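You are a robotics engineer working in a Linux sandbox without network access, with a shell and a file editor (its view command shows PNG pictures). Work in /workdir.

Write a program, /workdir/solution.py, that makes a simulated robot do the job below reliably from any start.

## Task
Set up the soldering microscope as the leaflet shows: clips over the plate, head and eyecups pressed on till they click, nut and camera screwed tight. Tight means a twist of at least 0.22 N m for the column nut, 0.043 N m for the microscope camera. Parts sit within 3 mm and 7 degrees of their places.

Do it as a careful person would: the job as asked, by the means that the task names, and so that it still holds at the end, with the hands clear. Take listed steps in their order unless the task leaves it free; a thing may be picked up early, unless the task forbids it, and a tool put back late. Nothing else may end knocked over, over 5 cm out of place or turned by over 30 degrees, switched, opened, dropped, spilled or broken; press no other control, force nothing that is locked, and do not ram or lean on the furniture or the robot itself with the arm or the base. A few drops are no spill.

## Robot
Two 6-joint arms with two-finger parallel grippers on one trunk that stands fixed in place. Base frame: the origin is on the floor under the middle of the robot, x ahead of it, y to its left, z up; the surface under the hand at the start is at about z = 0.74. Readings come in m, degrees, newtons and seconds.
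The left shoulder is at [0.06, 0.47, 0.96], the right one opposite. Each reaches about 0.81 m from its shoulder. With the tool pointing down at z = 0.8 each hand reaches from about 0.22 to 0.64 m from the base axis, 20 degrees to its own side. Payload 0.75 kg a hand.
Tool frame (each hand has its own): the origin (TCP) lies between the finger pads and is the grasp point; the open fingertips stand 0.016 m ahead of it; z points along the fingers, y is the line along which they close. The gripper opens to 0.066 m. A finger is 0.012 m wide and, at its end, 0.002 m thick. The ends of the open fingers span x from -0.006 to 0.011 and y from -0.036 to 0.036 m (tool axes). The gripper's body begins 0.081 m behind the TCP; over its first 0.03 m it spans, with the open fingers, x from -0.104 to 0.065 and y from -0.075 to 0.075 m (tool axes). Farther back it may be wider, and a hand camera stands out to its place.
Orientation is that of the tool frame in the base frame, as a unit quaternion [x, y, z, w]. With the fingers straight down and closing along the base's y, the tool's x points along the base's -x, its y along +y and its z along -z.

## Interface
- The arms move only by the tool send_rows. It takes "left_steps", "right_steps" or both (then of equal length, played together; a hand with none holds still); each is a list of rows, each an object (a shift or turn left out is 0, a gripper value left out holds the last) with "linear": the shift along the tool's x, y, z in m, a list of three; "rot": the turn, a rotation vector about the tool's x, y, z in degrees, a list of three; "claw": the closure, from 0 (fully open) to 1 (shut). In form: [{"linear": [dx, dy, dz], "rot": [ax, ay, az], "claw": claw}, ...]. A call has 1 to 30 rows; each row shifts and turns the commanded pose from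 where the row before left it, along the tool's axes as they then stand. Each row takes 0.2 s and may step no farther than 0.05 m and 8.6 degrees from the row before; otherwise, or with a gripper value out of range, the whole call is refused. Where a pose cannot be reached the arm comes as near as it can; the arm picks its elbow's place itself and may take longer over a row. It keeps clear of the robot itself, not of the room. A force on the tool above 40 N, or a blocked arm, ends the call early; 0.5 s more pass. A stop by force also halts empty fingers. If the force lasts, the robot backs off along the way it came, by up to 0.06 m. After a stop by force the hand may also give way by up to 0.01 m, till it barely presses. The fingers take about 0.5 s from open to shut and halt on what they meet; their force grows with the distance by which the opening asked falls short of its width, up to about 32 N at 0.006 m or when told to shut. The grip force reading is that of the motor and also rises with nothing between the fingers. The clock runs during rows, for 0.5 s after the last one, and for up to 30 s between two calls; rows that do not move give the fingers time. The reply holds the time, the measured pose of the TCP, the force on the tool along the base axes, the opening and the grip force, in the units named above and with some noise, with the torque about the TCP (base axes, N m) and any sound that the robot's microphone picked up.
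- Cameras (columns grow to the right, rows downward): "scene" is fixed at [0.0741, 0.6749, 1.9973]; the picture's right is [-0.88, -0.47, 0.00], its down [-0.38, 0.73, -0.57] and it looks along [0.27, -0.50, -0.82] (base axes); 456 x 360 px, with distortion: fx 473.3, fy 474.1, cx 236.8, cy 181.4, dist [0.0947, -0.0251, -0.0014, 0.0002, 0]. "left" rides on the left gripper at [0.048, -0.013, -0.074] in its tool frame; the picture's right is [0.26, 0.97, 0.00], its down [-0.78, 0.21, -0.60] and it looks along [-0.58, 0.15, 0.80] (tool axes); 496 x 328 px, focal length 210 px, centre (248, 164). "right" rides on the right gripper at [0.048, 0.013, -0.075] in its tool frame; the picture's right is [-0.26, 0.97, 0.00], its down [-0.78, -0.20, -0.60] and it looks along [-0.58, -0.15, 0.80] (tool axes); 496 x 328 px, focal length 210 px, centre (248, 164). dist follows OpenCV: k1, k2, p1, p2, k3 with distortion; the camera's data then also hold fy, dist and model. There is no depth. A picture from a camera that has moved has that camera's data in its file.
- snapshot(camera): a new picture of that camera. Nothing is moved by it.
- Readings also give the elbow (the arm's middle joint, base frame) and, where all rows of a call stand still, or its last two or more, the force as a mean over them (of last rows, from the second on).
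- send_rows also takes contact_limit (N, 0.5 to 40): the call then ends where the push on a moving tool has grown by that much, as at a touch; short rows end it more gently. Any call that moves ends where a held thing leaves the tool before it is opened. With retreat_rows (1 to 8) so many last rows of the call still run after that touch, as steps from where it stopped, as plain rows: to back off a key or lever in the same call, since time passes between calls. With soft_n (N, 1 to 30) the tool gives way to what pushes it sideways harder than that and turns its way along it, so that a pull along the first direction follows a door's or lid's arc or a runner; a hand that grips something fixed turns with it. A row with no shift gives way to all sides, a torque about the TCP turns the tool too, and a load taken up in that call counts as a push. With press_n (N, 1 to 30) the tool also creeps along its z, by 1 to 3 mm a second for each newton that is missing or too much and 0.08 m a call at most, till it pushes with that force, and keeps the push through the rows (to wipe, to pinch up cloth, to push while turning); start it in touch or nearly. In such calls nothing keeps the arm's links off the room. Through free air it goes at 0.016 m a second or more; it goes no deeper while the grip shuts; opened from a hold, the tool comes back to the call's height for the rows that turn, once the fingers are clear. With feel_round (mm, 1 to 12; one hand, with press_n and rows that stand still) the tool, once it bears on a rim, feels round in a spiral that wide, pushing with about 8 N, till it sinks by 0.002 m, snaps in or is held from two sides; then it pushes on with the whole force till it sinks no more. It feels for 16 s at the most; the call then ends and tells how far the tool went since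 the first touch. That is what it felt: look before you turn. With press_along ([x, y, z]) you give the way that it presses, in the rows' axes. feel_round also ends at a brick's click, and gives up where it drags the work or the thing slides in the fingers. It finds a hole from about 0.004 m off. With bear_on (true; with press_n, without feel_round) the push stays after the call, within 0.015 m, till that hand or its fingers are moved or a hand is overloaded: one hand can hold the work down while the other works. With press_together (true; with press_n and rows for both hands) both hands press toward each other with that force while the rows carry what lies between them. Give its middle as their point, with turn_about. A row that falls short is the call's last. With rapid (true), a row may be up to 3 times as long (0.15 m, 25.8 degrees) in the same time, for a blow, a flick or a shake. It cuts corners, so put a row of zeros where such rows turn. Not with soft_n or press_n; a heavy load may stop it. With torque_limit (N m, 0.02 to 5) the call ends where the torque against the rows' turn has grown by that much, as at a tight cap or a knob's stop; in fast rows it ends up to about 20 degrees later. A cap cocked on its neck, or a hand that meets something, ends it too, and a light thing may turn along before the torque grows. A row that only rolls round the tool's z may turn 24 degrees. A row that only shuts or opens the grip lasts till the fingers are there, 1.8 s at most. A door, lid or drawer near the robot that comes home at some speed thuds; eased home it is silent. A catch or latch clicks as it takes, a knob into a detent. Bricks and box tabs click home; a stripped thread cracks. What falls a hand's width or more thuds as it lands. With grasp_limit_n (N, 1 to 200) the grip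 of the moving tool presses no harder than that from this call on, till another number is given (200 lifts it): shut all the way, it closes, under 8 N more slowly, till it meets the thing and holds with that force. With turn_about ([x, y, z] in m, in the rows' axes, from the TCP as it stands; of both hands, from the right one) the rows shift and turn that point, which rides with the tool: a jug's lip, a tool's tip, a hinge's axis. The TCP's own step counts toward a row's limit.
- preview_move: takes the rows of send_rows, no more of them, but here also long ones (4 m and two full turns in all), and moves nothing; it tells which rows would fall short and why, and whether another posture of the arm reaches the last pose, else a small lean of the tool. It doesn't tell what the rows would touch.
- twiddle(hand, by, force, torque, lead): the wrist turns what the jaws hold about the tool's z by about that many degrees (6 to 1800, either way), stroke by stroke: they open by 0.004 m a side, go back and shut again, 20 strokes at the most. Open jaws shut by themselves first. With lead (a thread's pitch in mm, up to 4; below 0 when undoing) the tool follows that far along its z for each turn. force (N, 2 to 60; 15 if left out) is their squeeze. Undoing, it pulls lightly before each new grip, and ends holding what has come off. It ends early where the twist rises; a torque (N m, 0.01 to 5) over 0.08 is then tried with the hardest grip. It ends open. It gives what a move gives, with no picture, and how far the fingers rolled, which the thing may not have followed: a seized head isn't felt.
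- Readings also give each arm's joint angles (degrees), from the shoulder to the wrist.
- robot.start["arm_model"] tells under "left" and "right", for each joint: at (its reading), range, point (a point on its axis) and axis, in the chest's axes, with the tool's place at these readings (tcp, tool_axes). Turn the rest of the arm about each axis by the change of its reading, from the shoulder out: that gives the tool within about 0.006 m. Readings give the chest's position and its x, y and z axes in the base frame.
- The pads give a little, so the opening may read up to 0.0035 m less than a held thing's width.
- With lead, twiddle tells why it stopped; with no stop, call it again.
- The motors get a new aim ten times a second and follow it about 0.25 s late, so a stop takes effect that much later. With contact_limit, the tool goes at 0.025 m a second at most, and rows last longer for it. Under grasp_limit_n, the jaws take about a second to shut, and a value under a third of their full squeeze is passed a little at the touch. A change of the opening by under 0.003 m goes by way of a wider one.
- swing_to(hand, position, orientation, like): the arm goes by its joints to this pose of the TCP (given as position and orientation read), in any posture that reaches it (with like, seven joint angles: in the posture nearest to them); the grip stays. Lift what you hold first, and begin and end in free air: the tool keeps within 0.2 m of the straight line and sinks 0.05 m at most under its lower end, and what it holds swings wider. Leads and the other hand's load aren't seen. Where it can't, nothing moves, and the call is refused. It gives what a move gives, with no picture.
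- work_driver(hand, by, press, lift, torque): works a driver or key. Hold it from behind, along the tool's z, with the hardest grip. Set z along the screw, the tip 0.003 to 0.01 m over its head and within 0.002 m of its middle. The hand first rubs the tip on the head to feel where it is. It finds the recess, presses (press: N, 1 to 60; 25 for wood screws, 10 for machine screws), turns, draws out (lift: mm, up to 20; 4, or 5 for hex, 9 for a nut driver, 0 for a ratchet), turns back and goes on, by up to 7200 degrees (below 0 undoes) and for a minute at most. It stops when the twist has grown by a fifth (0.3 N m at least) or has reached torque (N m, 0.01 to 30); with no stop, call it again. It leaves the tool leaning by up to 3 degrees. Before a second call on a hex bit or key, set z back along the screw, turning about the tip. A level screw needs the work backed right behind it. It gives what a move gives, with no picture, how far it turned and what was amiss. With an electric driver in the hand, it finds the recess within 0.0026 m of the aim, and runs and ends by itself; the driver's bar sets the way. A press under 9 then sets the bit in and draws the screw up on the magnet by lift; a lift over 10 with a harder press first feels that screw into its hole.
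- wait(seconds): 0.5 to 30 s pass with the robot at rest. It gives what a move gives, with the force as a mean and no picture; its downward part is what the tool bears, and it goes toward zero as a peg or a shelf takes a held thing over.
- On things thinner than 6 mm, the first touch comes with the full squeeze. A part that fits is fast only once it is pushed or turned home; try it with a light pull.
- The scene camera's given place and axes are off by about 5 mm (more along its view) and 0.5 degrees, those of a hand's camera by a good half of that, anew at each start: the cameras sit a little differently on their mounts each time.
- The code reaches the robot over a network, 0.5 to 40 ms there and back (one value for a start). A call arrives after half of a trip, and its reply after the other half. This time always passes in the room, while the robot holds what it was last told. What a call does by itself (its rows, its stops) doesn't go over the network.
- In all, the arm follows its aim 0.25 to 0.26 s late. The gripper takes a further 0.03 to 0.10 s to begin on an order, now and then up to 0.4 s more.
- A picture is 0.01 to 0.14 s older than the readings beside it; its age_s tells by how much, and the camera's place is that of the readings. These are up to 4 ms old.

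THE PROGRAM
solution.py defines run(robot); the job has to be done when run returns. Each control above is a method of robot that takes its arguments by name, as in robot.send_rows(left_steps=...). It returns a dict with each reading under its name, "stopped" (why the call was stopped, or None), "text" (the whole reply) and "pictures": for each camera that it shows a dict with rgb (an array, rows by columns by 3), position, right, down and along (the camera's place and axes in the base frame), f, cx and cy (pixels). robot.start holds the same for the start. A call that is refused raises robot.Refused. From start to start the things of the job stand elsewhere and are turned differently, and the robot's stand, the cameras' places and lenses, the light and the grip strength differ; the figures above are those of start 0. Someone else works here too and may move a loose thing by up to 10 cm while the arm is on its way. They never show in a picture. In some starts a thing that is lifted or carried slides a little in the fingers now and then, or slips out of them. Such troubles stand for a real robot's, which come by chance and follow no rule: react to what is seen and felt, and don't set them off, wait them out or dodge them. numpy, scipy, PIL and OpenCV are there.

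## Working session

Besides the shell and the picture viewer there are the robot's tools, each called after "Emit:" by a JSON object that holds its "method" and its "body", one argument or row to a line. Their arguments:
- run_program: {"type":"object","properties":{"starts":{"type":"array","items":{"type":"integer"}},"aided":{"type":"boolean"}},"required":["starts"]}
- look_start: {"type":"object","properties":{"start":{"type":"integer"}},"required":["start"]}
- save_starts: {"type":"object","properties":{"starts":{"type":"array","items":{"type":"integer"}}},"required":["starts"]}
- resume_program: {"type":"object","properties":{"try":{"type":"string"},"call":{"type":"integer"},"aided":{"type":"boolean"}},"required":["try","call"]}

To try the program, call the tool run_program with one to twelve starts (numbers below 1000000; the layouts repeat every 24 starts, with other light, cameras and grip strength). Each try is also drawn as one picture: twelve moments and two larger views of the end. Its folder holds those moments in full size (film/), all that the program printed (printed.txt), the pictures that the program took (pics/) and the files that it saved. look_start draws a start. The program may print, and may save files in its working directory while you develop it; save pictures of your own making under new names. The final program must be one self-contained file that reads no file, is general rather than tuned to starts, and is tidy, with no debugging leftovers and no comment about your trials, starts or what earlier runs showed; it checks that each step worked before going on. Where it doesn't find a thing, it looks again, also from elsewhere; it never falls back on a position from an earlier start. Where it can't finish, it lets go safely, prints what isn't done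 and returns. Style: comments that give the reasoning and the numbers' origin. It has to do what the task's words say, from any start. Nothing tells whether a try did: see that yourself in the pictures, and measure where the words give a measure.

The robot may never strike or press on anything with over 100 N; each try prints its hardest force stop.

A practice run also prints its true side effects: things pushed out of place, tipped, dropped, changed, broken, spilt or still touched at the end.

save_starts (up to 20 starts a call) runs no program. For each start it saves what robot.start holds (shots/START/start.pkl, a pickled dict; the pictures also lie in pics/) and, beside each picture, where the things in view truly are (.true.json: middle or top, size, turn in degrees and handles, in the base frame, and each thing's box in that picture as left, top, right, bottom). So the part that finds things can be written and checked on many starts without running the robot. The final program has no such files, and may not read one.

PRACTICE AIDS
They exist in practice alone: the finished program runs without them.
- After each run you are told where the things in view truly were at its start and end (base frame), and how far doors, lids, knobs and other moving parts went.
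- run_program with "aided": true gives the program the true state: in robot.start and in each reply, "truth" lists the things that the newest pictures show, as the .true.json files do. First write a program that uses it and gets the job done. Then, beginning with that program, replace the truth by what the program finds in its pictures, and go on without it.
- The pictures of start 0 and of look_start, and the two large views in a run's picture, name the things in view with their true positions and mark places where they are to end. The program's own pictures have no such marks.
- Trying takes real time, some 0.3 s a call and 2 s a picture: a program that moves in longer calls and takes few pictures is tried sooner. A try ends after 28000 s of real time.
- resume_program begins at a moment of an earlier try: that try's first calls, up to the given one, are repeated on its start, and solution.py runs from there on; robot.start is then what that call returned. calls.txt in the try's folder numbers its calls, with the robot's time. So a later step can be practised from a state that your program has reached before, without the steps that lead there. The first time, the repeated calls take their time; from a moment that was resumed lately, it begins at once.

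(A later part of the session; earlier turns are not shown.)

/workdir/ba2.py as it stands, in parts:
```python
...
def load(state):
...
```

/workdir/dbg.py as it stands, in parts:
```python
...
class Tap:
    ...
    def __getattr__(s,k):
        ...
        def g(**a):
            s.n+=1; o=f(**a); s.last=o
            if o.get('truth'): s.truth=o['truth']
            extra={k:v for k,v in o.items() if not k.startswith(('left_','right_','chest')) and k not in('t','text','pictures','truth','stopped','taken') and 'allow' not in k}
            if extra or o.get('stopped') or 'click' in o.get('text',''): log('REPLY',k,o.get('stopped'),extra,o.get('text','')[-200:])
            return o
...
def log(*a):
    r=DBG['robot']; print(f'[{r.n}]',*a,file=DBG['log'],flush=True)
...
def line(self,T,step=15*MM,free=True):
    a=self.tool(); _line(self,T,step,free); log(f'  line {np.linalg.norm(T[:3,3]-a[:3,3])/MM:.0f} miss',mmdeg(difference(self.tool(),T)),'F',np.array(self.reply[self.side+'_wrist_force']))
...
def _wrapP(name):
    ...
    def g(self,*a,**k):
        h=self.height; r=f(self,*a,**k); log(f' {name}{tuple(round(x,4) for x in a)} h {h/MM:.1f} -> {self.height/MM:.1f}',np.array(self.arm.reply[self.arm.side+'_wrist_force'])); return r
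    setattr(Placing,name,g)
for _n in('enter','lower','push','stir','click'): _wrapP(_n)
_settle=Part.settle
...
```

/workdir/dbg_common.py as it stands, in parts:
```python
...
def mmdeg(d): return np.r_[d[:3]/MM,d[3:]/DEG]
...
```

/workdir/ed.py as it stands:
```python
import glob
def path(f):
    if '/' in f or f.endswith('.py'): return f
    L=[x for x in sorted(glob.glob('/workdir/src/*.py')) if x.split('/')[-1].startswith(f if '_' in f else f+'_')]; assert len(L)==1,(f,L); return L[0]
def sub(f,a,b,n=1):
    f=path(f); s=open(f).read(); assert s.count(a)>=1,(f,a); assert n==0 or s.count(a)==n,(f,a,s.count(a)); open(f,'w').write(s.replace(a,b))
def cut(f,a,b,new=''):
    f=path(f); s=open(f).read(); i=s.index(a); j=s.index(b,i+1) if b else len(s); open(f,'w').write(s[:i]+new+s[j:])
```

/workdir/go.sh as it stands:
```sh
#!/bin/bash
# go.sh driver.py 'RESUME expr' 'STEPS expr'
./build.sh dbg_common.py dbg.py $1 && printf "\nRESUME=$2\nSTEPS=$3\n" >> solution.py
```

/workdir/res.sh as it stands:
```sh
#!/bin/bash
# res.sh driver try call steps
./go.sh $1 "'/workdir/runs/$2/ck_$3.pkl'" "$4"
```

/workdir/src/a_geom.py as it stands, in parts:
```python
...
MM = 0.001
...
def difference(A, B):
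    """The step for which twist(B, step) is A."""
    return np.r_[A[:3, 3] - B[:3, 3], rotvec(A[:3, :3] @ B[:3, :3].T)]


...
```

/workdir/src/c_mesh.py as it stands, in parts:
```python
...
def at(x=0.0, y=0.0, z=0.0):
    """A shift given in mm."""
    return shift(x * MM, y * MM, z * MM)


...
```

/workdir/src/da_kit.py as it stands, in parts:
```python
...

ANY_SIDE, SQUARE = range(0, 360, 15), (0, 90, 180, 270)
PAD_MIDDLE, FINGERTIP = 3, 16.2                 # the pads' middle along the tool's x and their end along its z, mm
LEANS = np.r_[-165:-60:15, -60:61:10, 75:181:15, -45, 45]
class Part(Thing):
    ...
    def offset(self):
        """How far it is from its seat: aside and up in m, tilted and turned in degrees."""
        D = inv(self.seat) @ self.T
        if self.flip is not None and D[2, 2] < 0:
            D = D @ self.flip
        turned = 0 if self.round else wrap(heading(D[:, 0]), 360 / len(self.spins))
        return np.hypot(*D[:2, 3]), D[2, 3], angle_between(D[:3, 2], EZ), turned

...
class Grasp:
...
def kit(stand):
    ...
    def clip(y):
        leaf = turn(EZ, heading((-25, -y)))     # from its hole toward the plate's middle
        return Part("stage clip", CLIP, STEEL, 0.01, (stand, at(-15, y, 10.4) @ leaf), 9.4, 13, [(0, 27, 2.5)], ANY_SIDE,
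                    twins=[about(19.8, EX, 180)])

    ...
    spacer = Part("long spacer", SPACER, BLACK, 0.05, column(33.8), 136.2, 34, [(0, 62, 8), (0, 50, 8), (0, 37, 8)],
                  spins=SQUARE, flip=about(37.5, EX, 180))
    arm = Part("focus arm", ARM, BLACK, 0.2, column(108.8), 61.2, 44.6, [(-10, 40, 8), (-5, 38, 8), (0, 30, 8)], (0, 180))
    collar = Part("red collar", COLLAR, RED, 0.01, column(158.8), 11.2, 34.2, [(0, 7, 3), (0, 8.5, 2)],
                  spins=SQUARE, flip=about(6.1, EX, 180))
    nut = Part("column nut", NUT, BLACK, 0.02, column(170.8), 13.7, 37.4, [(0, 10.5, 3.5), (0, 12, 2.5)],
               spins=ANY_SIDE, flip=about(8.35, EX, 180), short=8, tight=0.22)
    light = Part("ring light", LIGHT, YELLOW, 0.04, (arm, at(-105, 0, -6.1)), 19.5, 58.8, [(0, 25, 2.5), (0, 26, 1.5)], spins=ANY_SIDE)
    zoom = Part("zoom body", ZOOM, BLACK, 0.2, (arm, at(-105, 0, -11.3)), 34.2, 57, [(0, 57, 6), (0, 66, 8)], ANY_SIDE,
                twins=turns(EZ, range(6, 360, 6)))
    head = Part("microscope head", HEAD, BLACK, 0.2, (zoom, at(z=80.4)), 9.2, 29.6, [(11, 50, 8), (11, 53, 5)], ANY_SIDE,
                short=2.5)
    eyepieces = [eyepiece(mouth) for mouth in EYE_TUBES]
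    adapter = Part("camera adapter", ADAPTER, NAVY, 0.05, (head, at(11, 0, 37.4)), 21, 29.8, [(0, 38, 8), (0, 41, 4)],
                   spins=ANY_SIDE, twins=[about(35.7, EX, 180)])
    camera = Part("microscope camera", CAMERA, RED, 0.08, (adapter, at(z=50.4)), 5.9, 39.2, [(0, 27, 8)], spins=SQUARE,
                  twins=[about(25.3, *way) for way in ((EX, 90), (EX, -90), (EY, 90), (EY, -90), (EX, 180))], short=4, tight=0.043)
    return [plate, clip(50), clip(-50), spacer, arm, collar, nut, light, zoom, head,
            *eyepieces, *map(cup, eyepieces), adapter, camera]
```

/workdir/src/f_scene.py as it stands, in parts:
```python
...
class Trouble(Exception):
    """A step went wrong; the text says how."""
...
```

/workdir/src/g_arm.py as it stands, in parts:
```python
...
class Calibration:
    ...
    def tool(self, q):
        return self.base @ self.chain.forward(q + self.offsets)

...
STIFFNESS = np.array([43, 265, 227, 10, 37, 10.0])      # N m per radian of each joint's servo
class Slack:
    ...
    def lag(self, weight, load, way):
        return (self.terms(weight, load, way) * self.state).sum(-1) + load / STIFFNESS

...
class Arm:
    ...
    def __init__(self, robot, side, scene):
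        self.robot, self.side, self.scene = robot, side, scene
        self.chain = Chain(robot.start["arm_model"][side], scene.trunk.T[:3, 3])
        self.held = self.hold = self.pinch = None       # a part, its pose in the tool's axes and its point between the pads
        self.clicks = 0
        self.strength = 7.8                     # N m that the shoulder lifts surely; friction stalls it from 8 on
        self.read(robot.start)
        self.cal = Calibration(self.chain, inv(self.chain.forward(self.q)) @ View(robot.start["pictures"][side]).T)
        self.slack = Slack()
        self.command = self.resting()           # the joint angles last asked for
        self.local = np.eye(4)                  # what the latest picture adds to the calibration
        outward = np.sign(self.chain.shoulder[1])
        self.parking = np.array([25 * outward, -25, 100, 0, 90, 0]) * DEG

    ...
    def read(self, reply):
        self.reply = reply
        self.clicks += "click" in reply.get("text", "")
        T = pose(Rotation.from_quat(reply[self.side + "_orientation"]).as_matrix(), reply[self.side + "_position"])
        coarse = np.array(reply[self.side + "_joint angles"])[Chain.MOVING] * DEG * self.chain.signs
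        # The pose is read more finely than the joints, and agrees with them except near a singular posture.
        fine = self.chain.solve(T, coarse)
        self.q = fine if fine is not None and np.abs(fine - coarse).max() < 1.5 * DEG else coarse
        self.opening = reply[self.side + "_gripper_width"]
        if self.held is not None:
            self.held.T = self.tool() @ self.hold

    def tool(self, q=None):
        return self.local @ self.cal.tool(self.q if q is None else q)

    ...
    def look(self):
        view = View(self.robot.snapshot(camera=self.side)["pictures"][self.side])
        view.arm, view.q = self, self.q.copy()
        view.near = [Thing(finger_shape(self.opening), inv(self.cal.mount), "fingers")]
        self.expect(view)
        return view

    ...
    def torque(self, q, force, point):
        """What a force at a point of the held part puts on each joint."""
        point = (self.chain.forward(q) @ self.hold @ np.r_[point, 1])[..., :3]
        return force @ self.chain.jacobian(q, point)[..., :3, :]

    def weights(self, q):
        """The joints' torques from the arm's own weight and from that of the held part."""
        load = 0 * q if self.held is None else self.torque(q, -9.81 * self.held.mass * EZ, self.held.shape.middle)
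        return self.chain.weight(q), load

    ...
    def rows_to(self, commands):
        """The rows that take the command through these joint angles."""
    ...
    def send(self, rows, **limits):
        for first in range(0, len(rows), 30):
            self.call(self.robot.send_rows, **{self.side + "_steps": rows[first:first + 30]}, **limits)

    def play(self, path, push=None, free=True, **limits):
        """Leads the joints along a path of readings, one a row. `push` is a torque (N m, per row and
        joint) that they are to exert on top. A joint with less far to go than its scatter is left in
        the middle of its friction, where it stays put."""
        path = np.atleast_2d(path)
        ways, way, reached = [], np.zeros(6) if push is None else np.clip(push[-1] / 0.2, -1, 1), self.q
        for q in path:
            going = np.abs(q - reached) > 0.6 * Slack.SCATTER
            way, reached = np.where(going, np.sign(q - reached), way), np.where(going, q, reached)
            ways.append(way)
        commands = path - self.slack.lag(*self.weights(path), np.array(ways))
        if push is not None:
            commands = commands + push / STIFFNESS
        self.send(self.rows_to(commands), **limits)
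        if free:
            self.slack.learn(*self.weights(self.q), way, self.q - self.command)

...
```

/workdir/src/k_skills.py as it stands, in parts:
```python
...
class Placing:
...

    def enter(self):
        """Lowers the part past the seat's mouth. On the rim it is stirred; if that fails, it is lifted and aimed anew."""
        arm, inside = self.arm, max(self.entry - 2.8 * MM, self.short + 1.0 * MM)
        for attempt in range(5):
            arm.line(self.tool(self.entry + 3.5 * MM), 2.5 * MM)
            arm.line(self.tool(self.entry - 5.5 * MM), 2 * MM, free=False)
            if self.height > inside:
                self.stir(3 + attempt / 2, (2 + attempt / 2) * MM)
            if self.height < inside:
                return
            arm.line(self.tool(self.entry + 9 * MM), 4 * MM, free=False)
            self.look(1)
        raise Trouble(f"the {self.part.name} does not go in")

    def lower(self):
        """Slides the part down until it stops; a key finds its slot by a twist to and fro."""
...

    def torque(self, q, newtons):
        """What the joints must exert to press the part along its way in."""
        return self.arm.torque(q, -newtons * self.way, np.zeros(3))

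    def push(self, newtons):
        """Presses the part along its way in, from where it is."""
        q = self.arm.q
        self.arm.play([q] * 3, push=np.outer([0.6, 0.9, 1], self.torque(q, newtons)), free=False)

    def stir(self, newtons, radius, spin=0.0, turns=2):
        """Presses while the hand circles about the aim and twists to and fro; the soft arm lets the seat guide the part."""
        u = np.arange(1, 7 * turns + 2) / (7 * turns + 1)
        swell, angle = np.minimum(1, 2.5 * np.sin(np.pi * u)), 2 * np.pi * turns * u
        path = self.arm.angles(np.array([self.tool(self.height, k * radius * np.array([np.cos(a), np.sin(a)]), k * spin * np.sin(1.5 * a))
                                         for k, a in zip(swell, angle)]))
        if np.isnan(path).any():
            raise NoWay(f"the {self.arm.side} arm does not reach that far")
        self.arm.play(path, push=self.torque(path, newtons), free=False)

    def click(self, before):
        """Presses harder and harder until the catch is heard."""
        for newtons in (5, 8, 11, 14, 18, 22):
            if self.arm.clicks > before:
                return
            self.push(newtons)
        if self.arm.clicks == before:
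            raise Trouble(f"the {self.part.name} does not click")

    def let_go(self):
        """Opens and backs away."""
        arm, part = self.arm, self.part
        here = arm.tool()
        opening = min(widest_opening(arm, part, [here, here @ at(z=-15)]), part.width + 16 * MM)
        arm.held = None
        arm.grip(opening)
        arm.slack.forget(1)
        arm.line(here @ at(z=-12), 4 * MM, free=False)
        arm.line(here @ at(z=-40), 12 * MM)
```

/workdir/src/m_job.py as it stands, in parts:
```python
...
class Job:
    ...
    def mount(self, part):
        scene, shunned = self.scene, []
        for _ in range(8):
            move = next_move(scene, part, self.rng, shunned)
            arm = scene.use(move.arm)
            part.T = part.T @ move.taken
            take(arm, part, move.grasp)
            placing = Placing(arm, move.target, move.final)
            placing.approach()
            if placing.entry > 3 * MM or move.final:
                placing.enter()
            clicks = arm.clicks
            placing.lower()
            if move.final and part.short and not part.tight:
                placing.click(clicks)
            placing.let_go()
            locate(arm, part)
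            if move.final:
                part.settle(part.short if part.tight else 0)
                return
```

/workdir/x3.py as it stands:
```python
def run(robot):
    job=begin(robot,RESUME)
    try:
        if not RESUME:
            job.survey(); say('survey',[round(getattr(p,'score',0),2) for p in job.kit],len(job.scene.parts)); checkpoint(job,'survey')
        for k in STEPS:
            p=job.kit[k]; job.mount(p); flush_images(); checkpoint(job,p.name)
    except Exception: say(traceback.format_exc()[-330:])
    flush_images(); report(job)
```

```bash
cd /workdir; ls v | head -50; cat crop.py; ls pics | head
```

```text
M_left.npy
M_right.npy
a.png
b.png
c.png
m0.png
m1.png
med_left.npy
med_right.npy
o1.txt
o2.txt
import sys,cv2,numpy as np
run=sys.argv[1]; ims=[]
import glob
x,y,w,s=map(int,sys.argv[2].split(','))
for n in sys.argv[3:]:
    im=cv2.imread(glob.glob(f'runs/{run}/pics/{int(n):03d}_*.png')[0])[max(y-w//2,0):y+w//2,x-w//2:x+w//2]
    ims.append(cv2.resize((255*(im/255.)**.55).astype('u1'),None,fx=s,fy=s,interpolation=cv2.INTER_CUBIC))
cv2.imwrite('v/a.png',np.hstack(ims))
```

```bash
cd /workdir; cat > e.py <<'E'
from ed import *
cut('k_sk','    def click(self, before):','    def let_go(self):','''    def click(self):
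        """Sets the part on and presses harder and harder, stirring less and less, until the catch is heard."""
        arm, before = self.arm, self.arm.clicks
        for attempt in range(3):
            self.touch()
            for newtons, radius in ((2, 2.5), (5, 2), (8, 1), (12, 0.5), (16, 0), (21, 0)):
                if arm.clicks > before:
                    return
                self.stir(newtons, radius * MM, turns=2 if radius > 1 else 1)
            if arm.clicks > before:
                return
            arm.line(self.tool(self.entry + 9 * MM), 4 * MM, free=False)
            self.look(1.5)
        raise Trouble(f"the {self.part.name} does not click")

''')
sub('k_sk','''            arm.line(self.tool(self.entry + 3.5 * MM), 2.5 * MM)
            arm.line(self.tool(self.entry - 5.5 * MM), 2 * MM, free=False)
''','''            self.touch()
''')
sub('k_sk','''    def enter(self):''','''    def touch(self):
        self.arm.line(self.tool(self.entry + 3.5 * MM), 2.5 * MM)
        self.arm.line(self.tool(self.entry - 5.5 * MM), 2 * MM, free=False)

    def enter(self):''')
cut('m_job','            if placing.entry > 3 * MM','            placing.let_go()','''            if move.final and part.short and not part.tight:
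                placing.click()
                placing.look(1.5)
            else:
                if placing.entry > 3 * MM or move.final:
                    placing.enter()
                placing.lower()
''')
sub('dbg.py',"for _n in('enter',","for _n in('touch','enter',")
E
python3 e.py && ./res.sh x3.py 039_start21 493 '[9,10,11,12,13,14]'
```

```text
2233 solution.py
```

Emit:
{"method": "resume_program", "body": {
  "try": "039_start21",
  "call": 493,
  "aided": true
}}

```text
start 21: the program ran to its end; ended at 936 s after 47 calls; force stops 0; side effects: mi head is still touched; picture: runs/040_start21/film.png
truly, at the start (base frame, m): stage plate middle [0.271, 0.173, 0.753], turned -123.0 degrees; stage clip middle [0.38, 0.428, 0.745], turned 129.0 degrees; stage clip middle [0.341, 0.346, 0.753], turned -174.0 degrees; long spacer middle [0.441, 0.306, 0.785], turned 88.0 degrees; focus arm middle [0.444, 0.236, 0.773], turned -90.0 degrees; red collar middle [0.362, 0.12, 0.754], turned 84.0 degrees; ring light middle [0.501, 0.404, 0.759], turned 5.0 degrees; zoom body middle [0.579, -0.038, 0.785], turned 63.0 degrees; eyepiece middle [0.394, -0.205, 0.773], turned 71.0 degrees; eyepiece middle [0.317, -0.453, 0.765], turned -30.0 degrees; camera adapter middle [0.312, -0.267, 0.776], turned -132.0 degrees; column nut middle [0.492, 0.336, 0.756], turned -90.0 degrees; microscope head middle [0.394, -0.4, 0.781], turned 94.0 degrees; eyecup middle [0.589, 0.046, 0.748], turned -127.0 degrees; eyecup middle [0.497, -0.384, 0.754], turned -78.0 degrees; microscope camera middle [0.607, -0.118, 0.761], turned -96.0 degrees
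truly, at the end (base frame, m): stage plate middle [0.352, 0.001, 0.773], turned -148.0 degrees; stage clip middle [0.38, 0.428, 0.745], turned 129.0 degrees; stage clip middle [0.37, 0.035, 0.776], turned -25.0 degrees; long spacer middle [0.458, 0.001, 0.819], turned 90.0 degrees; focus arm middle [0.4, 0.001, 0.882], turned -90.0 degrees; red collar middle [0.458, 0.001, 0.913], turned 89.0 degrees; ring light middle [0.354, 0.002, 0.865], turned -60.0 degrees; zoom body middle [0.36, 0.001, 0.907], turned -97.0 degrees; eyepiece middle [0.317, -0.453, 0.765], turned -30.0 degrees; camera adapter middle [0.312, -0.267, 0.776], turned -132.0 degrees; column nut middle [0.458, 0.001, 0.927], turned 1.0 degrees; microscope head middle [0.345, 0.004, 0.98], turned -101.0 degrees; eyecup middle [0.589, 0.046, 0.748], turned -127.0 degrees; eyecup middle [0.497, -0.384, 0.754], turned -78.0 degrees; microscope camera middle [0.607, -0.118, 0.761], turned -96.0 degrees; microscope stand middle [0.393, 0.001, 0.84], turned -90.0 degrees
[493] PLAN microscope head right cost 1.1 lean 20 final True 0s
[540] ame}{tuple(round(x,4) for x in a)} h {h/MM:.1f} -> {self.height/MM:.1f}',np.array(self.arm.reply[self.arm.side+'_wrist_force'])); return r
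                     ~^^^^^^^^^^^^^
  File "solution.py", line 2023, in click
    raise Trouble(f"the {self.part.name} does not click")
<run_path>.Trouble: the microscope head does not click
```

```bash
cd /workdir; sed -n '/^\[507\]/,$p' runs/040_start21/log.txt | cut -c1-250 | grep -v "off seat"; sed -n 500,540p runs/040_start21/calls.txt | head -5
```

```text
[507] look local [-0.5 -0.1  0.2 -0.  -0.1 -0. ] stand [0.4 0.9 0.1] 0.92 | zoom body 0.00/0 d[-0. -0. -0.  0. -0.  0.] truth-me [ 1.5 -0.5  0.7] tilt 0/0 | held 0.61/513 d[ 0.1  0.  -0.2  0.8  0.7 -0.5] truth-me [ 0.8 -0.2 -0.9] tilt 0/1
[508]    mass microscope head 0.16 +- 0.05
[508]   line 13 miss [-0.1  0.9 -1.8  0.1  0.1  0.1] F [1.9 3.2 0.3]
[509] look local [-0.8  0.2  0.2  0.1  0.   0. ] stand [0.4 0.9 0.1] 0.85 | zoom body 0.00/0 d[-0. -0.  0.  0.  0. -0.] truth-me [1.5 0.1 0.7] tilt 0/0 | held 0.61/510 d[ 0.1  0.   0.  -0.   0.1 -0. ] truth-me [ 1.1 -0.5 -0.6] tilt 1/0
[510]    mass microscope head 0.10 +- 0.05
[510]   line 4 miss [-0.2  1.1 -0.4  0.4 -0.1  0. ] F [10.8 15.1 -1.1]
[511]   line 9 miss [ 0.9  0.3  3.1  0.4 -0.2 -0. ] F [5.3 7.2 9.5]
[511]  touch() h 16.4 -> 6.8 [5.3 7.2 9.5]
[512]  stir(2, 0.0025) h 6.8 -> 7.1 [-6.2 -9.5 -2.7]
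[513]  stir(5, 0.002) h 7.1 -> 6.6 [-5.9 -6.4  2.2]
[514]  stir(8, 0.001) h 6.6 -> 6.3 [-5.6 -9.7  5.1]
[515]  stir(12, 0.0005) h 6.3 -> 5.5 [-3.4 -2.4 -2.1]
[516]  stir(16, 0.0) h 5.5 -> 4.5 [-2.8 -1.2 15. ]
[517] REPLY send_rows None {'heard': 'snap'}  1.1891]
right joints allow a turn about the tool's z of: [190.0, -150.0]
chest position: [-0.0001, 0.0, 0.96]
chest axes: [[1.0, 0.0, 0.0002], [0.0, 1.0, -0.0002], [-0.0002, 0.0002, 1.0]]
heard: snap
[517]  stir(21, 0.0) h 4.5 -> 2.0 [ 3.2  7.4 22.6]
[518]   line 16 miss [-0.  -3.4 -5.3 -0.8  0.8 -0. ] F [  1.    0.2 -11.7]
[519] look local [-0.6 -0.2  0.1 -0.  -0.1 -0. ] stand [0.4 0.8 0.1] 0.88 | zoom body 0.00/0 d[-0. -0. -0. -0. -0.  0.] truth-me [ 0.5  0.7 11.7] tilt 1/0 | held 0.56/505 d[-0.4 -0.1 -0.1  0.3 -2.9  2.4] truth-me [ 0.3 -0.3 -0.4] tilt 2/2
[520]    mass microscope head 0.15 +- 0.06
[520]   line 3 miss [-1.2 -2.6 -3.6 -0.6  0.7  0. ] F [ -9.4 -13.  -10.6]
[521]   line 6 miss [-0.  -0.9  2.1 -0.1  0.2  0. ] F [ 3.8  4.7 -2.8]
[521]  touch() h 13.2 -> 5.9 [ 3.8  4.7 -2.8]
[522]  stir(2, 0.0025) h 5.9 -> 2.8 [ -9.4 -12.9  -7.5]
[523]  stir(5, 0.002) h 2.8 -> 2.6 [-1.7 -2.1  3.1]
[524]  stir(8, 0.001) h 2.6 -> 2.1 [ -6.4 -11.3   3. ]
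[525]  stir(12, 0.0005) h 2.1 -> 2.3 [-4.3 -2.8 -3.5]
[526]  stir(16, 0.0) h 2.3 -> 1.8 [-3.4 -3.  11.7]
[527]  stir(21, 0.0) h 1.8 -> 1.7 [ 7.2 11.9 12.2]
[528]   line 16 miss [ 0.1 -1.9 -1.  -0.3  0.3  0.1] F [ -0.3  -1.1 -10.6]
[529] look local [-0.3  0.1  0.4  0.  -0.1  0. ] stand [0.5 0.8 0.1] 0.90 | zoom body 0.00/0 d[-0. -0. -0.  0. -0. -0.] truth-me [ 0.5  0.8 15.7] tilt 1/0 | held 0.57/510 d[-0.3  0.1 -0.2  0.8 -1.2  2.7] truth-me [ 0.1 -0.7  0.1] tilt 1/1
[530]    mass microscope head 0.06 +- 0.05
[530]   line 5 miss [-0.5 -0.9 -0.1  0.   0.4  0. ] F [ -8.7 -10.5  -9. ]
[531]   line 9 miss [ 0.9  0.1  4.9  0.2 -0.2 -0.1] F [4.8 6.5 1.7]
[531]  touch() h 17.7 -> 8.6 [4.8 6.5 1.7]
[532]  stir(2, 0.0025) h 8.6 -> 4.2 [ -7.5 -11.6  -8.1]
[533]  stir(5, 0.002) h 4.2 -> 2.8 [ -7.6 -10.7  -1.3]
[534]  stir(8, 0.001) h 2.8 -> 2.7 [-2.2 -3.5  5.3]
[535]  stir(12, 0.0005) h 2.7 -> 2.7 [4.4 7.5 2.3]
[536]  stir(16, 0.0) h 2.7 -> 2.0 [ 4.6 10.6 19.4]
[537]  stir(21, 0.0) h 2.0 -> 1.9 [-4.7 -1.5 15.4]
[538]   line 16 miss [ 0.3 -0.5  0.1 -0.3 -0.1  0.2] F [ -5.   -8.2 -10.6]
[539] look local [-0.3 -0.   0.3  0.1  0.1 -0. ] stand [0.6 0.8 0.1] 0.96 | zoom body 0.00/0 d[-0. -0. -0. -0. -0. -0.] truth-me [ 1.5  0.2 16.7] tilt 0/0 | held 0.23/507 d[-0.7  0.1 -0.3 -2.6 -1.3  1.8] truth-me [ 1.9  1.6 -1.9] tilt 0/3
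[540] look local [-0.1 -0.1  0.4  0.1  0.1 -0.1] stand [0.6 0.8 0.1] 0.94 | zoom body 0.00/0 d[-0. -0. -0.  0. -0.  0.] truth-me [ 1.5  0.2 16.7] tilt 0/0 | held 0.69/503 d[-1.1  0.1  0.3  3.1  1.   7.1] truth-me [ 0.5 -0.4 -0.3] tilt 0/2
[540] ame}{tuple(round(x,4) for x in a)} h {h/MM:.1f} -> {self.height/MM:.1f}',np.array(self.arm.reply[self.arm.side+'_wrist_force'])); return r
                     ~^^^^^^^^^^^^^
  File "solution.py", line 2023, in click
    raise Trouble(f"the {self.part.name} does not click")
<run_path>.Trouble: the microscope head does not click

500 859.7 s send_rows
501 860.8 s send_rows
502 862.4 s send_rows
503 863.8 s send_rows
504 863.8 s snapshot
```

```bash
cd /workdir; grep -h -o "heard': '[^']*'" runs/*/log.txt runs/*/printed.txt | sort | uniq -c; sed -n '/^def run(robot)/,$p' runs/022_start21/solution.py | head -70; grep -v "look local" runs/022_start21/log.txt | cut -c1-200 | tail -50
```

```text
      1 heard': 'snap'
def run(robot):
    job=begin(robot,RESUME); sc=job.scene; p=job.kit[6]; arm=sc.arms[0]
    try:
        st=Stroke(sc,p); say(st.arm.side,st.grasp.lean,st.first,st.last); arm=sc.use(st.arm)
        F=st.frame.copy(); F[:2,3]=p.seat[:2,3]; G=st.grasp.T
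        def tool(a): return F@turn(EZ,a)@G
        def tau(): return np.array(arm.reply[arm.side+'_moment'])@arm.tool()[:3,2]
        def hh(): return ((arm.tool()@inv(G))[2,3]-p.seat[2,3])/MM
        F[2,3]=p.seat[2,3]+MM
        for k in range(6):
            ha=hh(); arm.grip(0,newtons=10); h0=hh(); out=[]
            pass
            A=np.linspace(st.first,st.last,5)
            for a,b in zip(A,A[1:]):
                F[2,3]=max(F[2,3]-1.25*MM*(a-b)/360,p.seat[2,3])
                path=arm.angles(np.array([tool(x) for x in np.linspace(a,b,int((a-b)/8)+2)[1:]]))
                arm.play(path,free=False); out.append(f'{hh():.1f}/{tau():.2f}/{arm.opening/MM:.1f}')
            tq=tau()
            arm.grip(p.width+12*MM); v,f=observe(arm,{}); T=[x for x in job.robot.truth if 'nut' in x['name']]
            say(k,f'aim {(F[2,3]-p.seat[2,3])/MM:.1f} {ha:.1f} h0 {h0:.1f}',*out,T and (T[0]['centre'],T[0]['yaw']))
            path=arm.angles(np.array([tool(x) for x in np.linspace(st.last,st.first,int((st.first-st.last)/8)+2)[1:]])); arm.play(path)
            checkpoint(job,'stroke')
    except Exception: say(traceback.format_exc()[-300:])
    flush_images()

RESUME='/workdir/runs/020_start21/ck_366.pkl'
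STEPS=[]
[366] left 30 295 175
[367]   grip 0.0 -> 35.2 8.7 [-0.1 -0.8  1.7  0.2 -0.5  0.3]
[372]   grip 49.4 -> 49.5 0.0 [ 1.2  1.2 -1.4  0.4 -0.   0.2]
[373] 0 aim 0.6 1.1 h0 2.8 2.7/0.04/34.8 2.5/0.09/34.8 2.2/0.07/34.8 2.4/-0.01/34.8 ([0.458, 0.002, 0.928], -177.0)
[374] CHECKPOINT stroke real 45s
[375]   grip 0.0 -> 36.4 8.5 [-1.1 -0.5  3.5 -0.  -0.1  0.2]
[380]   grip 49.4 -> 49.7 0.1 [ 1.2  1.7 -1.6  0.5 -0.1  0.2]
[381] 1 aim 0.2 2.0 h0 5.5 5.1/0.01/36.4 4.5/0.04/36.2 4.3/0.02/36.2 4.2/-0.09/35.9 ([0.458, 0.002, 0.927], 56.0)
[382] CHECKPOINT stroke real 71s
[383]   grip 0.0 -> 37.7 8.4 [ 0.  -0.7  1.8 -0.  -0.1  0.1]
[388]   grip 49.4 -> 50.0 0.1 [ 0.6  1.5  0.5  0.5 -0.2 -0.2]
[389] 2 aim 0.0 1.7 h0 3.6 3.4/-0.01/37.6 3.0/-0.03/34.7 2.9/-0.17/37.1 2.2/-0.09/34.8 ([0.458, 0.002, 0.927], 4.0)
[390] CHECKPOINT stroke real 95s
[391]   grip 0.0 -> 37.0 8.6 [-0.6 -1.1 -0.  -0.1 -0.1  0.1]
[396]   grip 49.4 -> 49.5 0.0 [ 0.6  1.4 -0.6  0.5 -0.2 -0.1]
[397] 3 aim 0.0 0.7 h0 0.7 0.9/-0.00/34.7 1.5/-0.03/37.4 1.7/-0.25/36.4 1.7/-0.01/34.8 ([0.458, 0.002, 0.927], 3.0)
[398] CHECKPOINT stroke real 123s
[399]   grip 0.0 -> 37.1 8.4 [-0.2 -1.1 -1.9 -0.1 -0.1  0.1]
[404]   grip 49.4 -> 49.7 0.0 [ 1.1  1.5 -0.7  0.5 -0.2  0.4]
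[405] 4 aim 0.0 1.8 h0 -0.1 0.3/-0.04/34.7 0.5/-0.12/37.7 0.7/-0.11/36.7 0.7/-0.09/34.9 ([0.458, 0.002, 0.927], 1.0)
[406] CHECKPOINT stroke real 146s
[407]   grip 0.0 -> 36.9 9.5 [ 0.3 -0.3  1.5 -0.  -0.2  0.2]
[412]   grip 49.4 -> 50.0 0.1 [ 0.7  1.3 -0.9  0.4 -0.2 -0.1]
[413] 5 aim 0.0 1.6 h0 3.1 2.7/0.01/35.3 2.3/-0.02/37.3 2.3/-0.19/36.5 2.2/-0.05/34.9 ([0.458, 0.002, 0.927], 1.0)
[414] CHECKPOINT stroke real 172s
```

```bash
cd /workdir; cat x4.py | head -50; sed -n 1,110p src/a_geom.py | grep -n "def \|^import\|^from\|=" | head -70
```

```text
def run(robot):
    job=begin(robot,RESUME); sc=job.scene; part=job.kit[8]
    try:
        move=next_move(sc,part,job.rng,[]); arm=sc.use(move.arm); part.T=part.T@move.taken; take(arm,part,move.grasp)
        def off(): return np.degrees(arm.command-arm.q)[1]
        def go(d,n=1,j=1): arm.send(arm.rows_to([arm.command+np.eye(6)[j]*d*DEG*k/n for k in range(1,n+1)]))
        def T(): return round(sum(arm.weights(arm.q))[1],1)
        arm.anchor(); go(-8,4,2); go(-42,8,0)
        def trial(steps):
            out=[]; arm.anchor(); o=off()
            for s in steps:
                q=arm.q[1]; go(o-s-off()); out.append(f'{np.degrees(q-arm.q[1]):.1f}')
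            say('T',T(),'q',np.degrees(arm.q[[1,2,4]]),f'centre {o:.1f}',*out); arm.anchor()
        S=[1.1,1.3,1.3,1.5,1.5,1.7,1.7,1.9]
        for q2,q3,q5 in((56,40,36),(60,32,36),(64,26,30),(68,24,10)):
            g=np.r_[arm.q[0],q2*DEG,q3*DEG,0,q5*DEG,arm.q[5]]; g[1]=max(g[1],arm.q[1]+.01)
            arm.play(np.linspace(arm.q,g,6)[1:],free=False); trial(S)
        for q3,q5 in((24,50),(24,110)):
            g=arm.q.copy(); g[2]=q3*DEG; g[4]=q5*DEG; arm.play(np.linspace(arm.q,g,8)[1:],free=False); trial(S[:6])
    except Exception: say(traceback.format_exc()[-200:])
1:import functools
2:import itertools
3:import time
5:import cv2
6:import numpy as np
7:from scipy.ndimage import map_coordinates
8:from scipy.sparse.csgraph import dijkstra
9:from scipy.spatial.transform import Rotation
11:MM = 0.001
12:DEG = np.pi / 180
13:EX, EY, EZ = np.eye(3)
18:def unit(v):
19:    v = np.asarray(v, float)
20:    return v / (np.linalg.norm(v, axis=-1, keepdims=True) + 1e-12)
23:def rot(vec):
28:def rotvec(R):
32:def pose(R=None, p=(0, 0, 0)):
33:    T = np.eye(4)
35:        T[:3, :3] = R
36:    T[:3, 3] = p
40:def shift(x=0.0, y=0.0, z=0.0):
44:def turn(axis, degrees):
48:def inv(T):
52:def apply(T, points):
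56:def moved(T, by):
61:def twist(T, step):
66:def difference(A, B):
71:def angle_between(a, b):
75:def wrap(degrees, period=360.0):
79:def align(a, b):
81:    a, b = unit(a), unit(b)
82:    axis = np.cross(a, b)
84:        axis = np.cross(a, EX if abs(a[0]) < 0.9 else EY)
88:def heading(v):
93:def poses(R, p):
95:    T = np.zeros(np.broadcast_shapes(np.shape(R)[:-2], np.shape(p)[:-1]) + (4, 4))
96:    T[..., :3, :3], T[..., :3, 3], T[..., 3, 3] = R, p, 1
100:def turns(axis, degrees):
101:    return poses(Rotation.from_rotvec(np.outer(degrees, axis), degrees=True).as_matrix(), np.zeros(3))
104:def carry(T, points):
109:def grid(*lines):
```

```bash
cd /workdir; cat > e.py <<'E'
from ed import *
cut('k_sk','    def click(self):','    def let_go(self):','''    def click(self):
        """Sets the part on its catch, squares it there and presses harder and harder until the catch is heard."""
        arm, before = self.arm, self.arm.snaps
        for attempt in range(3):
            self.touch()
            self.look(0.7)
            for _ in range(3):
                on_rim = self.height > self.entry - 1.3 * MM
                if arm.snaps > before or not on_rim and abs(self.part.offset()[3]) < 2:
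                    break
                self.stir(2, 2 * MM * on_rim, turns=1 + on_rim)
                self.look(2)
            for newtons in range(6, 31, 4):
                if arm.snaps == before:
                    self.push(newtons)
            self.look(1.5)
            if arm.snaps > before or self.height < 0.8 * MM:
                return
            arm.line(self.tool(self.entry + 9 * MM), 4 * MM, free=False)
            self.look(1.5)
        raise Trouble(f"the {self.part.name} does not click")

''')
sub('g_arm','self.clicks = 0','self.snaps = 0                          # how many catches were heard to take')
sub('g_arm','self.clicks += "click" in reply.get("text", "")','self.snaps += any(sound in reply.get("heard", "") for sound in ("snap", "click"))')
sub('m_job','''                placing.look(1.5)
''','')
sub('da_','at(-105, 0, -11.3)), 34.2','at(-105, 0, -10.8)), 33.7')
sub('da_','(zoom, at(z=80.4)), 9.2','(zoom, at(z=81.6)), 8.4')
sub('da_','''ANY_SIDE,
                short=2.5)''','''ANY_SIDE,
                short=5)''')
sub('da_','BLACK, 0.2, (zoom','BLACK, 0.15, (zoom')
E
python3 e.py && ./res.sh x3.py 039_start21 493 '[9,10,11,12,13,14]'
```

```text
2239 solution.py
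```

Emit:
{"method": "resume_program", "body": {
  "try": "039_start21",
  "call": 493,
  "aided": true
}}

```text
start 21: the program ran to its end; ended at 883 s after 25 calls; force stops 1, the hardest at 40 N; side effects: mi head is still touched; picture: runs/041_start21/film.png
truly, at the start (base frame, m): stage plate middle [0.271, 0.173, 0.753], turned -123.0 degrees; stage clip middle [0.38, 0.428, 0.745], turned 129.0 degrees; stage clip middle [0.341, 0.346, 0.753], turned -174.0 degrees; long spacer middle [0.441, 0.306, 0.785], turned 88.0 degrees; focus arm middle [0.444, 0.236, 0.773], turned -90.0 degrees; red collar middle [0.362, 0.12, 0.754], turned 84.0 degrees; ring light middle [0.501, 0.404, 0.759], turned 5.0 degrees; zoom body middle [0.579, -0.038, 0.785], turned 63.0 degrees; eyepiece middle [0.394, -0.205, 0.773], turned 71.0 degrees; eyepiece middle [0.317, -0.453, 0.765], turned -30.0 degrees; camera adapter middle [0.312, -0.267, 0.776], turned -132.0 degrees; column nut middle [0.492, 0.336, 0.756], turned -90.0 degrees; microscope head middle [0.394, -0.4, 0.781], turned 94.0 degrees; eyecup middle [0.589, 0.046, 0.748], turned -127.0 degrees; eyecup middle [0.497, -0.384, 0.754], turned -78.0 degrees; microscope camera middle [0.607, -0.118, 0.761], turned -96.0 degrees
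truly, at the end (base frame, m): stage plate middle [0.352, 0.001, 0.773], turned -148.0 degrees; stage clip middle [0.38, 0.428, 0.745], turned 129.0 degrees; stage clip middle [0.37, 0.035, 0.776], turned -25.0 degrees; long spacer middle [0.458, 0.001, 0.819], turned 90.0 degrees; focus arm middle [0.4, 0.001, 0.882], turned -90.0 degrees; red collar middle [0.458, 0.002, 0.913], turned 89.0 degrees; ring light middle [0.353, 0.002, 0.865], turned -58.0 degrees; zoom body middle [0.359, 0.001, 0.892], turned -91.0 degrees; eyepiece middle [0.317, -0.453, 0.765], turned -30.0 degrees; camera adapter middle [0.312, -0.267, 0.776], turned -132.0 degrees; column nut middle [0.458, 0.002, 0.927], turned 1.0 degrees; microscope head middle [0.341, -0.001, 0.966], turned -95.0 degrees; eyecup middle [0.589, 0.046, 0.748], turned -127.0 degrees; microscope camera middle [0.607, -0.118, 0.761], turned -96.0 degrees; microscope stand middle [0.393, 0.001, 0.84], turned -90.0 degrees; microscope board middle [0.392, 0.001, 0.751], turned -90.0 degrees
[493] PLAN microscope head right cost 1.1 lean 20 final True 0s
[518] ^^^^^^
  File "solution.py", line 1076, in call
    raise Trouble(f"the {self.side} arm was stopped: {reply['stopped']}")
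<run_path>.Trouble: the right arm was stopped: stopped in row 3 (right hand): the force on the tool passed its limit at 40 N (the readings are from after the stop); the commanded pose is now the measured one
```

```bash
cd /workdir; sed -n '/^\[507\]/,$p' runs/041_start21/log.txt | cut -c1-250 | grep -v "off seat"
```

```text
[507] look local [-0.7  0.1  0.1  0.  -0.1 -0. ] stand [0.4 0.9 0.1] 0.89 | zoom body 0.00/0 d[-0. -0. -0. -0. -0. -0.] truth-me [ 1.5 -0.5  0.2] tilt 0/0 | held 0.59/515 d[ 0.1 -0.  -0.1  0.7  0.7 -0.4] truth-me [ 1.   0.  -0.6] tilt 1/1
[508]    mass microscope head 0.16 +- 0.06
[508]   line 12 miss [-0.6  0.8 -1.1 -0.1 -0.1  0.3] F [ 6.   8.4 -0.2]
[509] look local [-0.6  0.1  0.4  0.1 -0.  -0. ] stand [0.4 0.9 0.1] 0.91 | zoom body 0.00/0 d[-0. -0. -0. -0. -0.  0.] truth-me [1.5 0.1 0.2] tilt 0/0 | held 0.59/516 d[ 0. -0.  0. -0.  0.  0.] truth-me [ 1.1  0.2 -0.4] tilt 1/0
[510]    mass microscope head 0.19 +- 0.09
[510]   line 5 miss [-0.2  0.8  1.   0.   0.1  0.1] F [10.3 13.3 -0.7]
[511]   line 10 miss [ 0.1 -0.4  3.4  0.3 -0.  -0.1] F [ 6.3  9.2 -2.2]
[511]  touch() h 16.5 -> 6.3 [ 6.3  9.2 -2.2]
[512] look local [-0.4  0.   0.2  0.  -0.1 -0.1] stand [0.4 0.9 0.1] 0.82 | zoom body 0.00/0 d[-0. -0. -0. -0.  0. -0.] truth-me [1.5 0.6 0.2] tilt 0/0 | held 0.61/513 d[ 0.1 -0.   0.1  0.7 -0.3  0.2] truth-me [ 1.2 -0.4 -0.6] tilt 1/1
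[513]  push(6,) h 5.9 -> 5.1 [-0.3 -0.5  8.1]
[514]  push(10,) h 5.1 -> 3.4 [ 5.9  8.9 16.3]
[515]  push(14,) h 3.4 -> 2.0 [ 2.9  7.3 19.2]
[516]  push(18,) h 2.0 -> 0.9 [ 3.9  6.2 21.5]
[517]  push(22,) h 0.9 -> -0.3 [ 3.4  5.2 24.3]
[518] REPLY send_rows stopped in row 3 (right hand): the force on the tool passed its limit at 40 N (the readings are from after the stop); the commanded pose is now the measured one {'stops so far': '1, the hardest at 40 N', 'stopped in row 3 (right
stops so far: 1, the hardest at 40 N
stopped in row 3 (right hand): the force on the tool passed its limit at 40 N (the readings are from after the stop); the commanded pose is now the measured one
[518] ^^^^^^
  File "solution.py", line 1076, in call
    raise Trouble(f"the {self.side} arm was stopped: {reply['stopped']}")
<run_path>.Trouble: the right arm was stopped: stopped in row 3 (right hand): the force on the tool passed its limit at 40 N (the readings are from after the stop); the commanded pose is now the measured one
```

```bash
cd /workdir; python3 -c "
import cv2
im=cv2.imread('runs/041_start21/film.png')[600:]; cv2.imwrite('v/a.png',im)"; ls runs/041_start21/pics | tail -4; python3 - <<'E'
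import pickle
for run in ('040','041'):
  f=open(f'/workdir/runs/{run}_start21/obs.pkl','rb')
  while True:
    try: o=pickle.load(f)
    except EOFError: break
    print(run,o['n'],[(t['name'][-4:],t['centre'],t['tilt'],t['yaw'],t['foot_top_z']) for t in o['truth'] if t['name'] in('zoom body','microscope head')])
E
```

```text
568_right.json
568_right.png
571_right.json
571_right.png
040 496 [('body', [0.36, 0.002, 0.891], 0, -91.0, [0.846, 0.936]), ('head', [0.394, -0.401, 0.781], 11, 94.0, [0.736, 0.826])]
040 498 [('body', [0.36, 0.002, 0.891], 0, -91.0, [0.846, 0.936]), ('head', [0.394, -0.401, 0.781], 11, 94.0, [0.736, 0.826])]
040 504 [('body', [0.36, 0.002, 0.891], 0, -91.0, [0.846, 0.936]), ('head', [0.392, -0.401, 0.811], 11, 93.0, [0.766, 0.855])]
040 507 [('body', [0.36, 0.002, 0.891], 0, -91.0, [0.846, 0.936]), ('head', [0.343, 0.002, 0.992], 0, -93.0, [0.956, 1.029])]
040 509 [('body', [0.36, 0.002, 0.891], 0, -91.0, [0.846, 0.936]), ('head', [0.344, 0.004, 0.978], 1, -93.0, [0.941, 1.016])]
040 519 [('body', [0.359, 0.002, 0.902], 1, -91.0, [0.856, 0.948]), ('head', [0.344, 0.0, 0.975], 2, -96.0, [0.937, 1.014])]
040 529 [('body', [0.359, 0.002, 0.906], 1, -91.0, [0.861, 0.952]), ('head', [0.344, 0.001, 0.98], 1, -96.0, [0.942, 1.017])]
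040 539 [('body', [0.36, 0.001, 0.907], 0, -97.0, [0.861, 0.952]), ('head', [0.345, 0.004, 0.98], 0, -101.0, [0.943, 1.016])]
040 540 [('body', [0.36, 0.001, 0.907], 0, -97.0, [0.861, 0.952]), ('head', [0.345, 0.004, 0.98], 0, -101.0, [0.943, 1.016])]
041 496 [('body', [0.36, 0.002, 0.891], 0, -91.0, [0.846, 0.936]), ('head', [0.394, -0.401, 0.781], 11, 94.0, [0.736, 0.826])]
041 498 [('body', [0.36, 0.002, 0.891], 0, -91.0, [0.846, 0.936]), ('head', [0.394, -0.401, 0.781], 11, 94.0, [0.736, 0.826])]
041 504 [('body', [0.36, 0.002, 0.891], 0, -91.0, [0.846, 0.936]), ('head', [0.391, -0.402, 0.81], 11, 93.0, [0.765, 0.855])]
041 507 [('body', [0.36, 0.002, 0.891], 0, -91.0, [0.846, 0.936]), ('head', [0.342, 0.002, 0.992], 1, -93.0, [0.955, 1.029])]
041 509 [('body', [0.36, 0.002, 0.891], 0, -91.0, [0.846, 0.936]), ('head', [0.344, 0.004, 0.98], 1, -93.0, [0.943, 1.017])]
041 512 [('body', [0.36, 0.002, 0.891], 0, -91.0, [0.846, 0.936]), ('head', [0.345, 0.002, 0.969], 1, -94.0, [0.932, 1.006])]
```

View /workdir/v/a.png

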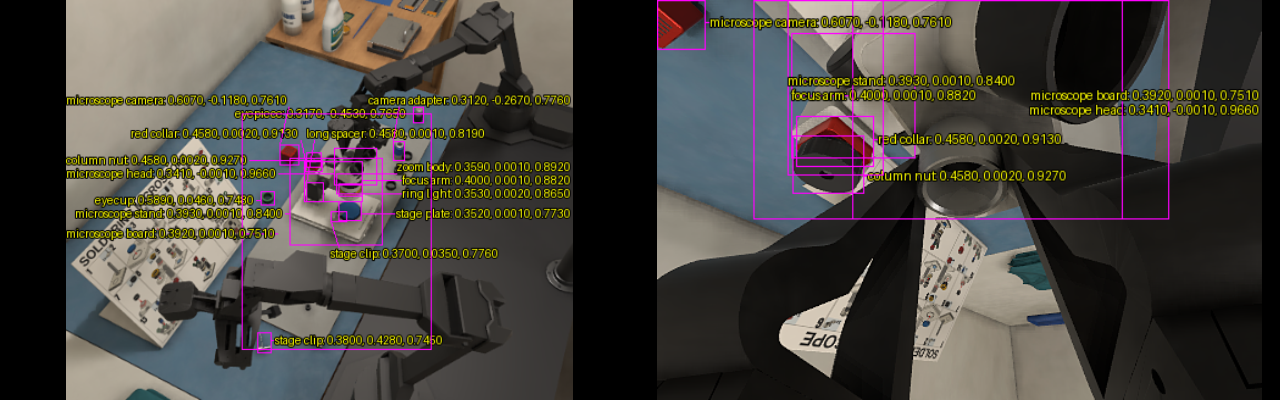

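```bash
cd /workdir; cat > e.py <<'E'
from ed import *
sub('k_sk','''            for newtons in range(6, 31, 4):
                if arm.snaps == before:
                    self.push(newtons)
''','''            for newtons in (5, 9, 13, 16, 19, 21, 23, 24):
                if arm.snaps == before:
                    self.stir(newtons, 0, turns=1)
            self.stir(1, 0, turns=1)
''')
cut('k_sk','    def torque(self, q, newtons):','    def stir(')
sub('k_sk','push=self.torque(path, newtons), free=False)','push=self.arm.torque(path, -newtons * self.way, np.zeros(3)), free=False)')
sub('g_arm','''        commands = path - self.slack.lag(*self.weights(path), np.array(ways))
        if push is not None:
            commands = commands + push / STIFFNESS
        self.send(self.rows_to(commands), **limits)
''','''        weight, load = self.weights(path)
        self.send(self.rows_to(path - self.slack.lag(weight, load - push, np.array(ways))))
''')
sub('g_arm','def play(self, path, push=None, free=True, **limits):','def play(self, path, push=np.zeros((1, 6)), free=True):')
sub('g_arm','np.zeros(6) if push is None else np.clip(push[-1] / 0.2, -1, 1)','np.clip(push[-1] / 0.2, -1, 1)')
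sub('dbg.py',"'lower','push',","'lower',")
sub('dbg.py',"""r=f(self,*a,**k); log(f' {name}{tuple(round(x,4) for x in a)} h {h/MM:.1f} -> {self.height/MM:.1f}',np.array(self.arm.reply[self.arm.side+'_wrist_force'])); return r""","""r=f(self,*a,**k)
        log(f' {name}{tuple(round(x,4) for x in a)} h {h/MM:.1f} -> {self.height/MM:.1f} off',mmdeg(difference(self.part.T,self.goal))[[0,1,3,4,5]],'F',np.array(self.arm.reply[self.arm.side+'_wrist_force'])); return r""")
sub('dbg.py',"""if extra or o.get('stopped') or 'click' in o.get('text',''): log('REPLY',k,o.get('stopped'),extra,o.get('text','')[-200:])""","""extra={k:v for k,v in extra.items() if not k.startswith('stop')}
            if extra or o.get('stopped'): log('REPLY',k,o.get('stopped'),extra)""")
sub('x3.py','traceback.format_exc()[-330:]','traceback.format_exc()[-200:]')
E
python3 e.py && ./res.sh x3.py 039_start21 493 '[9,10,11,12,13,14]'
```

```text
2231 solution.py
```

Emit:
{"method": "resume_program", "body": {
  "try": "039_start21",
  "call": 493,
  "aided": true
}}

```text
start 21: the program ran to its end; ended at 1018 s after 123 calls; force stops 0; side effects: mi cup0 is still touched; picture: runs/042_start21/film.png
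truly, at the start (base frame, m): stage plate middle [0.271, 0.173, 0.753], turned -123.0 degrees; stage clip middle [0.38, 0.428, 0.745], turned 129.0 degrees; stage clip middle [0.341, 0.346, 0.753], turned -174.0 degrees; long spacer middle [0.441, 0.306, 0.785], turned 88.0 degrees; focus arm middle [0.444, 0.236, 0.773], turned -90.0 degrees; red collar middle [0.362, 0.12, 0.754], turned 84.0 degrees; ring light middle [0.501, 0.404, 0.759], turned 5.0 degrees; zoom body middle [0.579, -0.038, 0.785], turned 63.0 degrees; eyepiece middle [0.394, -0.205, 0.773], turned 71.0 degrees; eyepiece middle [0.317, -0.453, 0.765], turned -30.0 degrees; camera adapter middle [0.312, -0.267, 0.776], turned -132.0 degrees; column nut middle [0.492, 0.336, 0.756], turned -90.0 degrees; microscope head middle [0.394, -0.4, 0.781], turned 94.0 degrees; eyecup middle [0.589, 0.046, 0.748], turned -127.0 degrees; eyecup middle [0.497, -0.384, 0.754], turned -78.0 degrees; microscope camera middle [0.607, -0.118, 0.761], turned -96.0 degrees
truly, at the end (base frame, m): stage plate middle [0.352, 0.002, 0.773], turned -148.0 degrees; stage clip middle [0.38, 0.428, 0.745], turned 129.0 degrees; long spacer middle [0.458, 0.002, 0.819], turned 90.0 degrees; focus arm middle [0.4, 0.002, 0.882], turned -90.0 degrees; red collar middle [0.458, 0.002, 0.913], turned 89.0 degrees; ring light middle [0.353, 0.001, 0.865], turned -60.0 degrees; zoom body middle [0.359, 0.002, 0.891], turned -90.0 degrees; eyepiece middle [0.32, 0.035, 0.996], turned 166.0 degrees; eyepiece middle [0.316, -0.027, 0.996], turned -6.0 degrees; camera adapter middle [0.312, -0.267, 0.776], turned -132.0 degrees; column nut middle [0.458, 0.002, 0.927], turned 1.0 degrees; microscope head middle [0.344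, 0.002, 0.964], turned -93.0 degrees; eyecup middle [0.588, 0.047, 0.775], turned -127.0 degrees; eyecup middle [0.497, -0.384, 0.754], turned -78.0 degrees; microscope camera middle [0.607, -0.118, 0.761], turned -96.0 degrees; microscope stand middle [0.393, 0.002, 0.84], turned -90.0 degrees
[493] PLAN microscope head right cost 1.1 lean 20 final True 0s
[522] PLAN eyepiece right cost 0.6 lean 10 final True 1s
[548] PLAN eyepiece right cost 5.0 lean 135 final False 3s
[574] PLAN eyepiece right cost 3.1 lean 50 final True 0s
[601] PLAN eyecup left cost 7.2 lean 40 final True 0s
[616] , line 1260, in travel
    path = self.route(goal)
  File "solution.py", line 1220, in route
    raise NoWay(f"the {self.side} arm finds no free way")
<run_path>.NoWay: the left arm finds no free way
```

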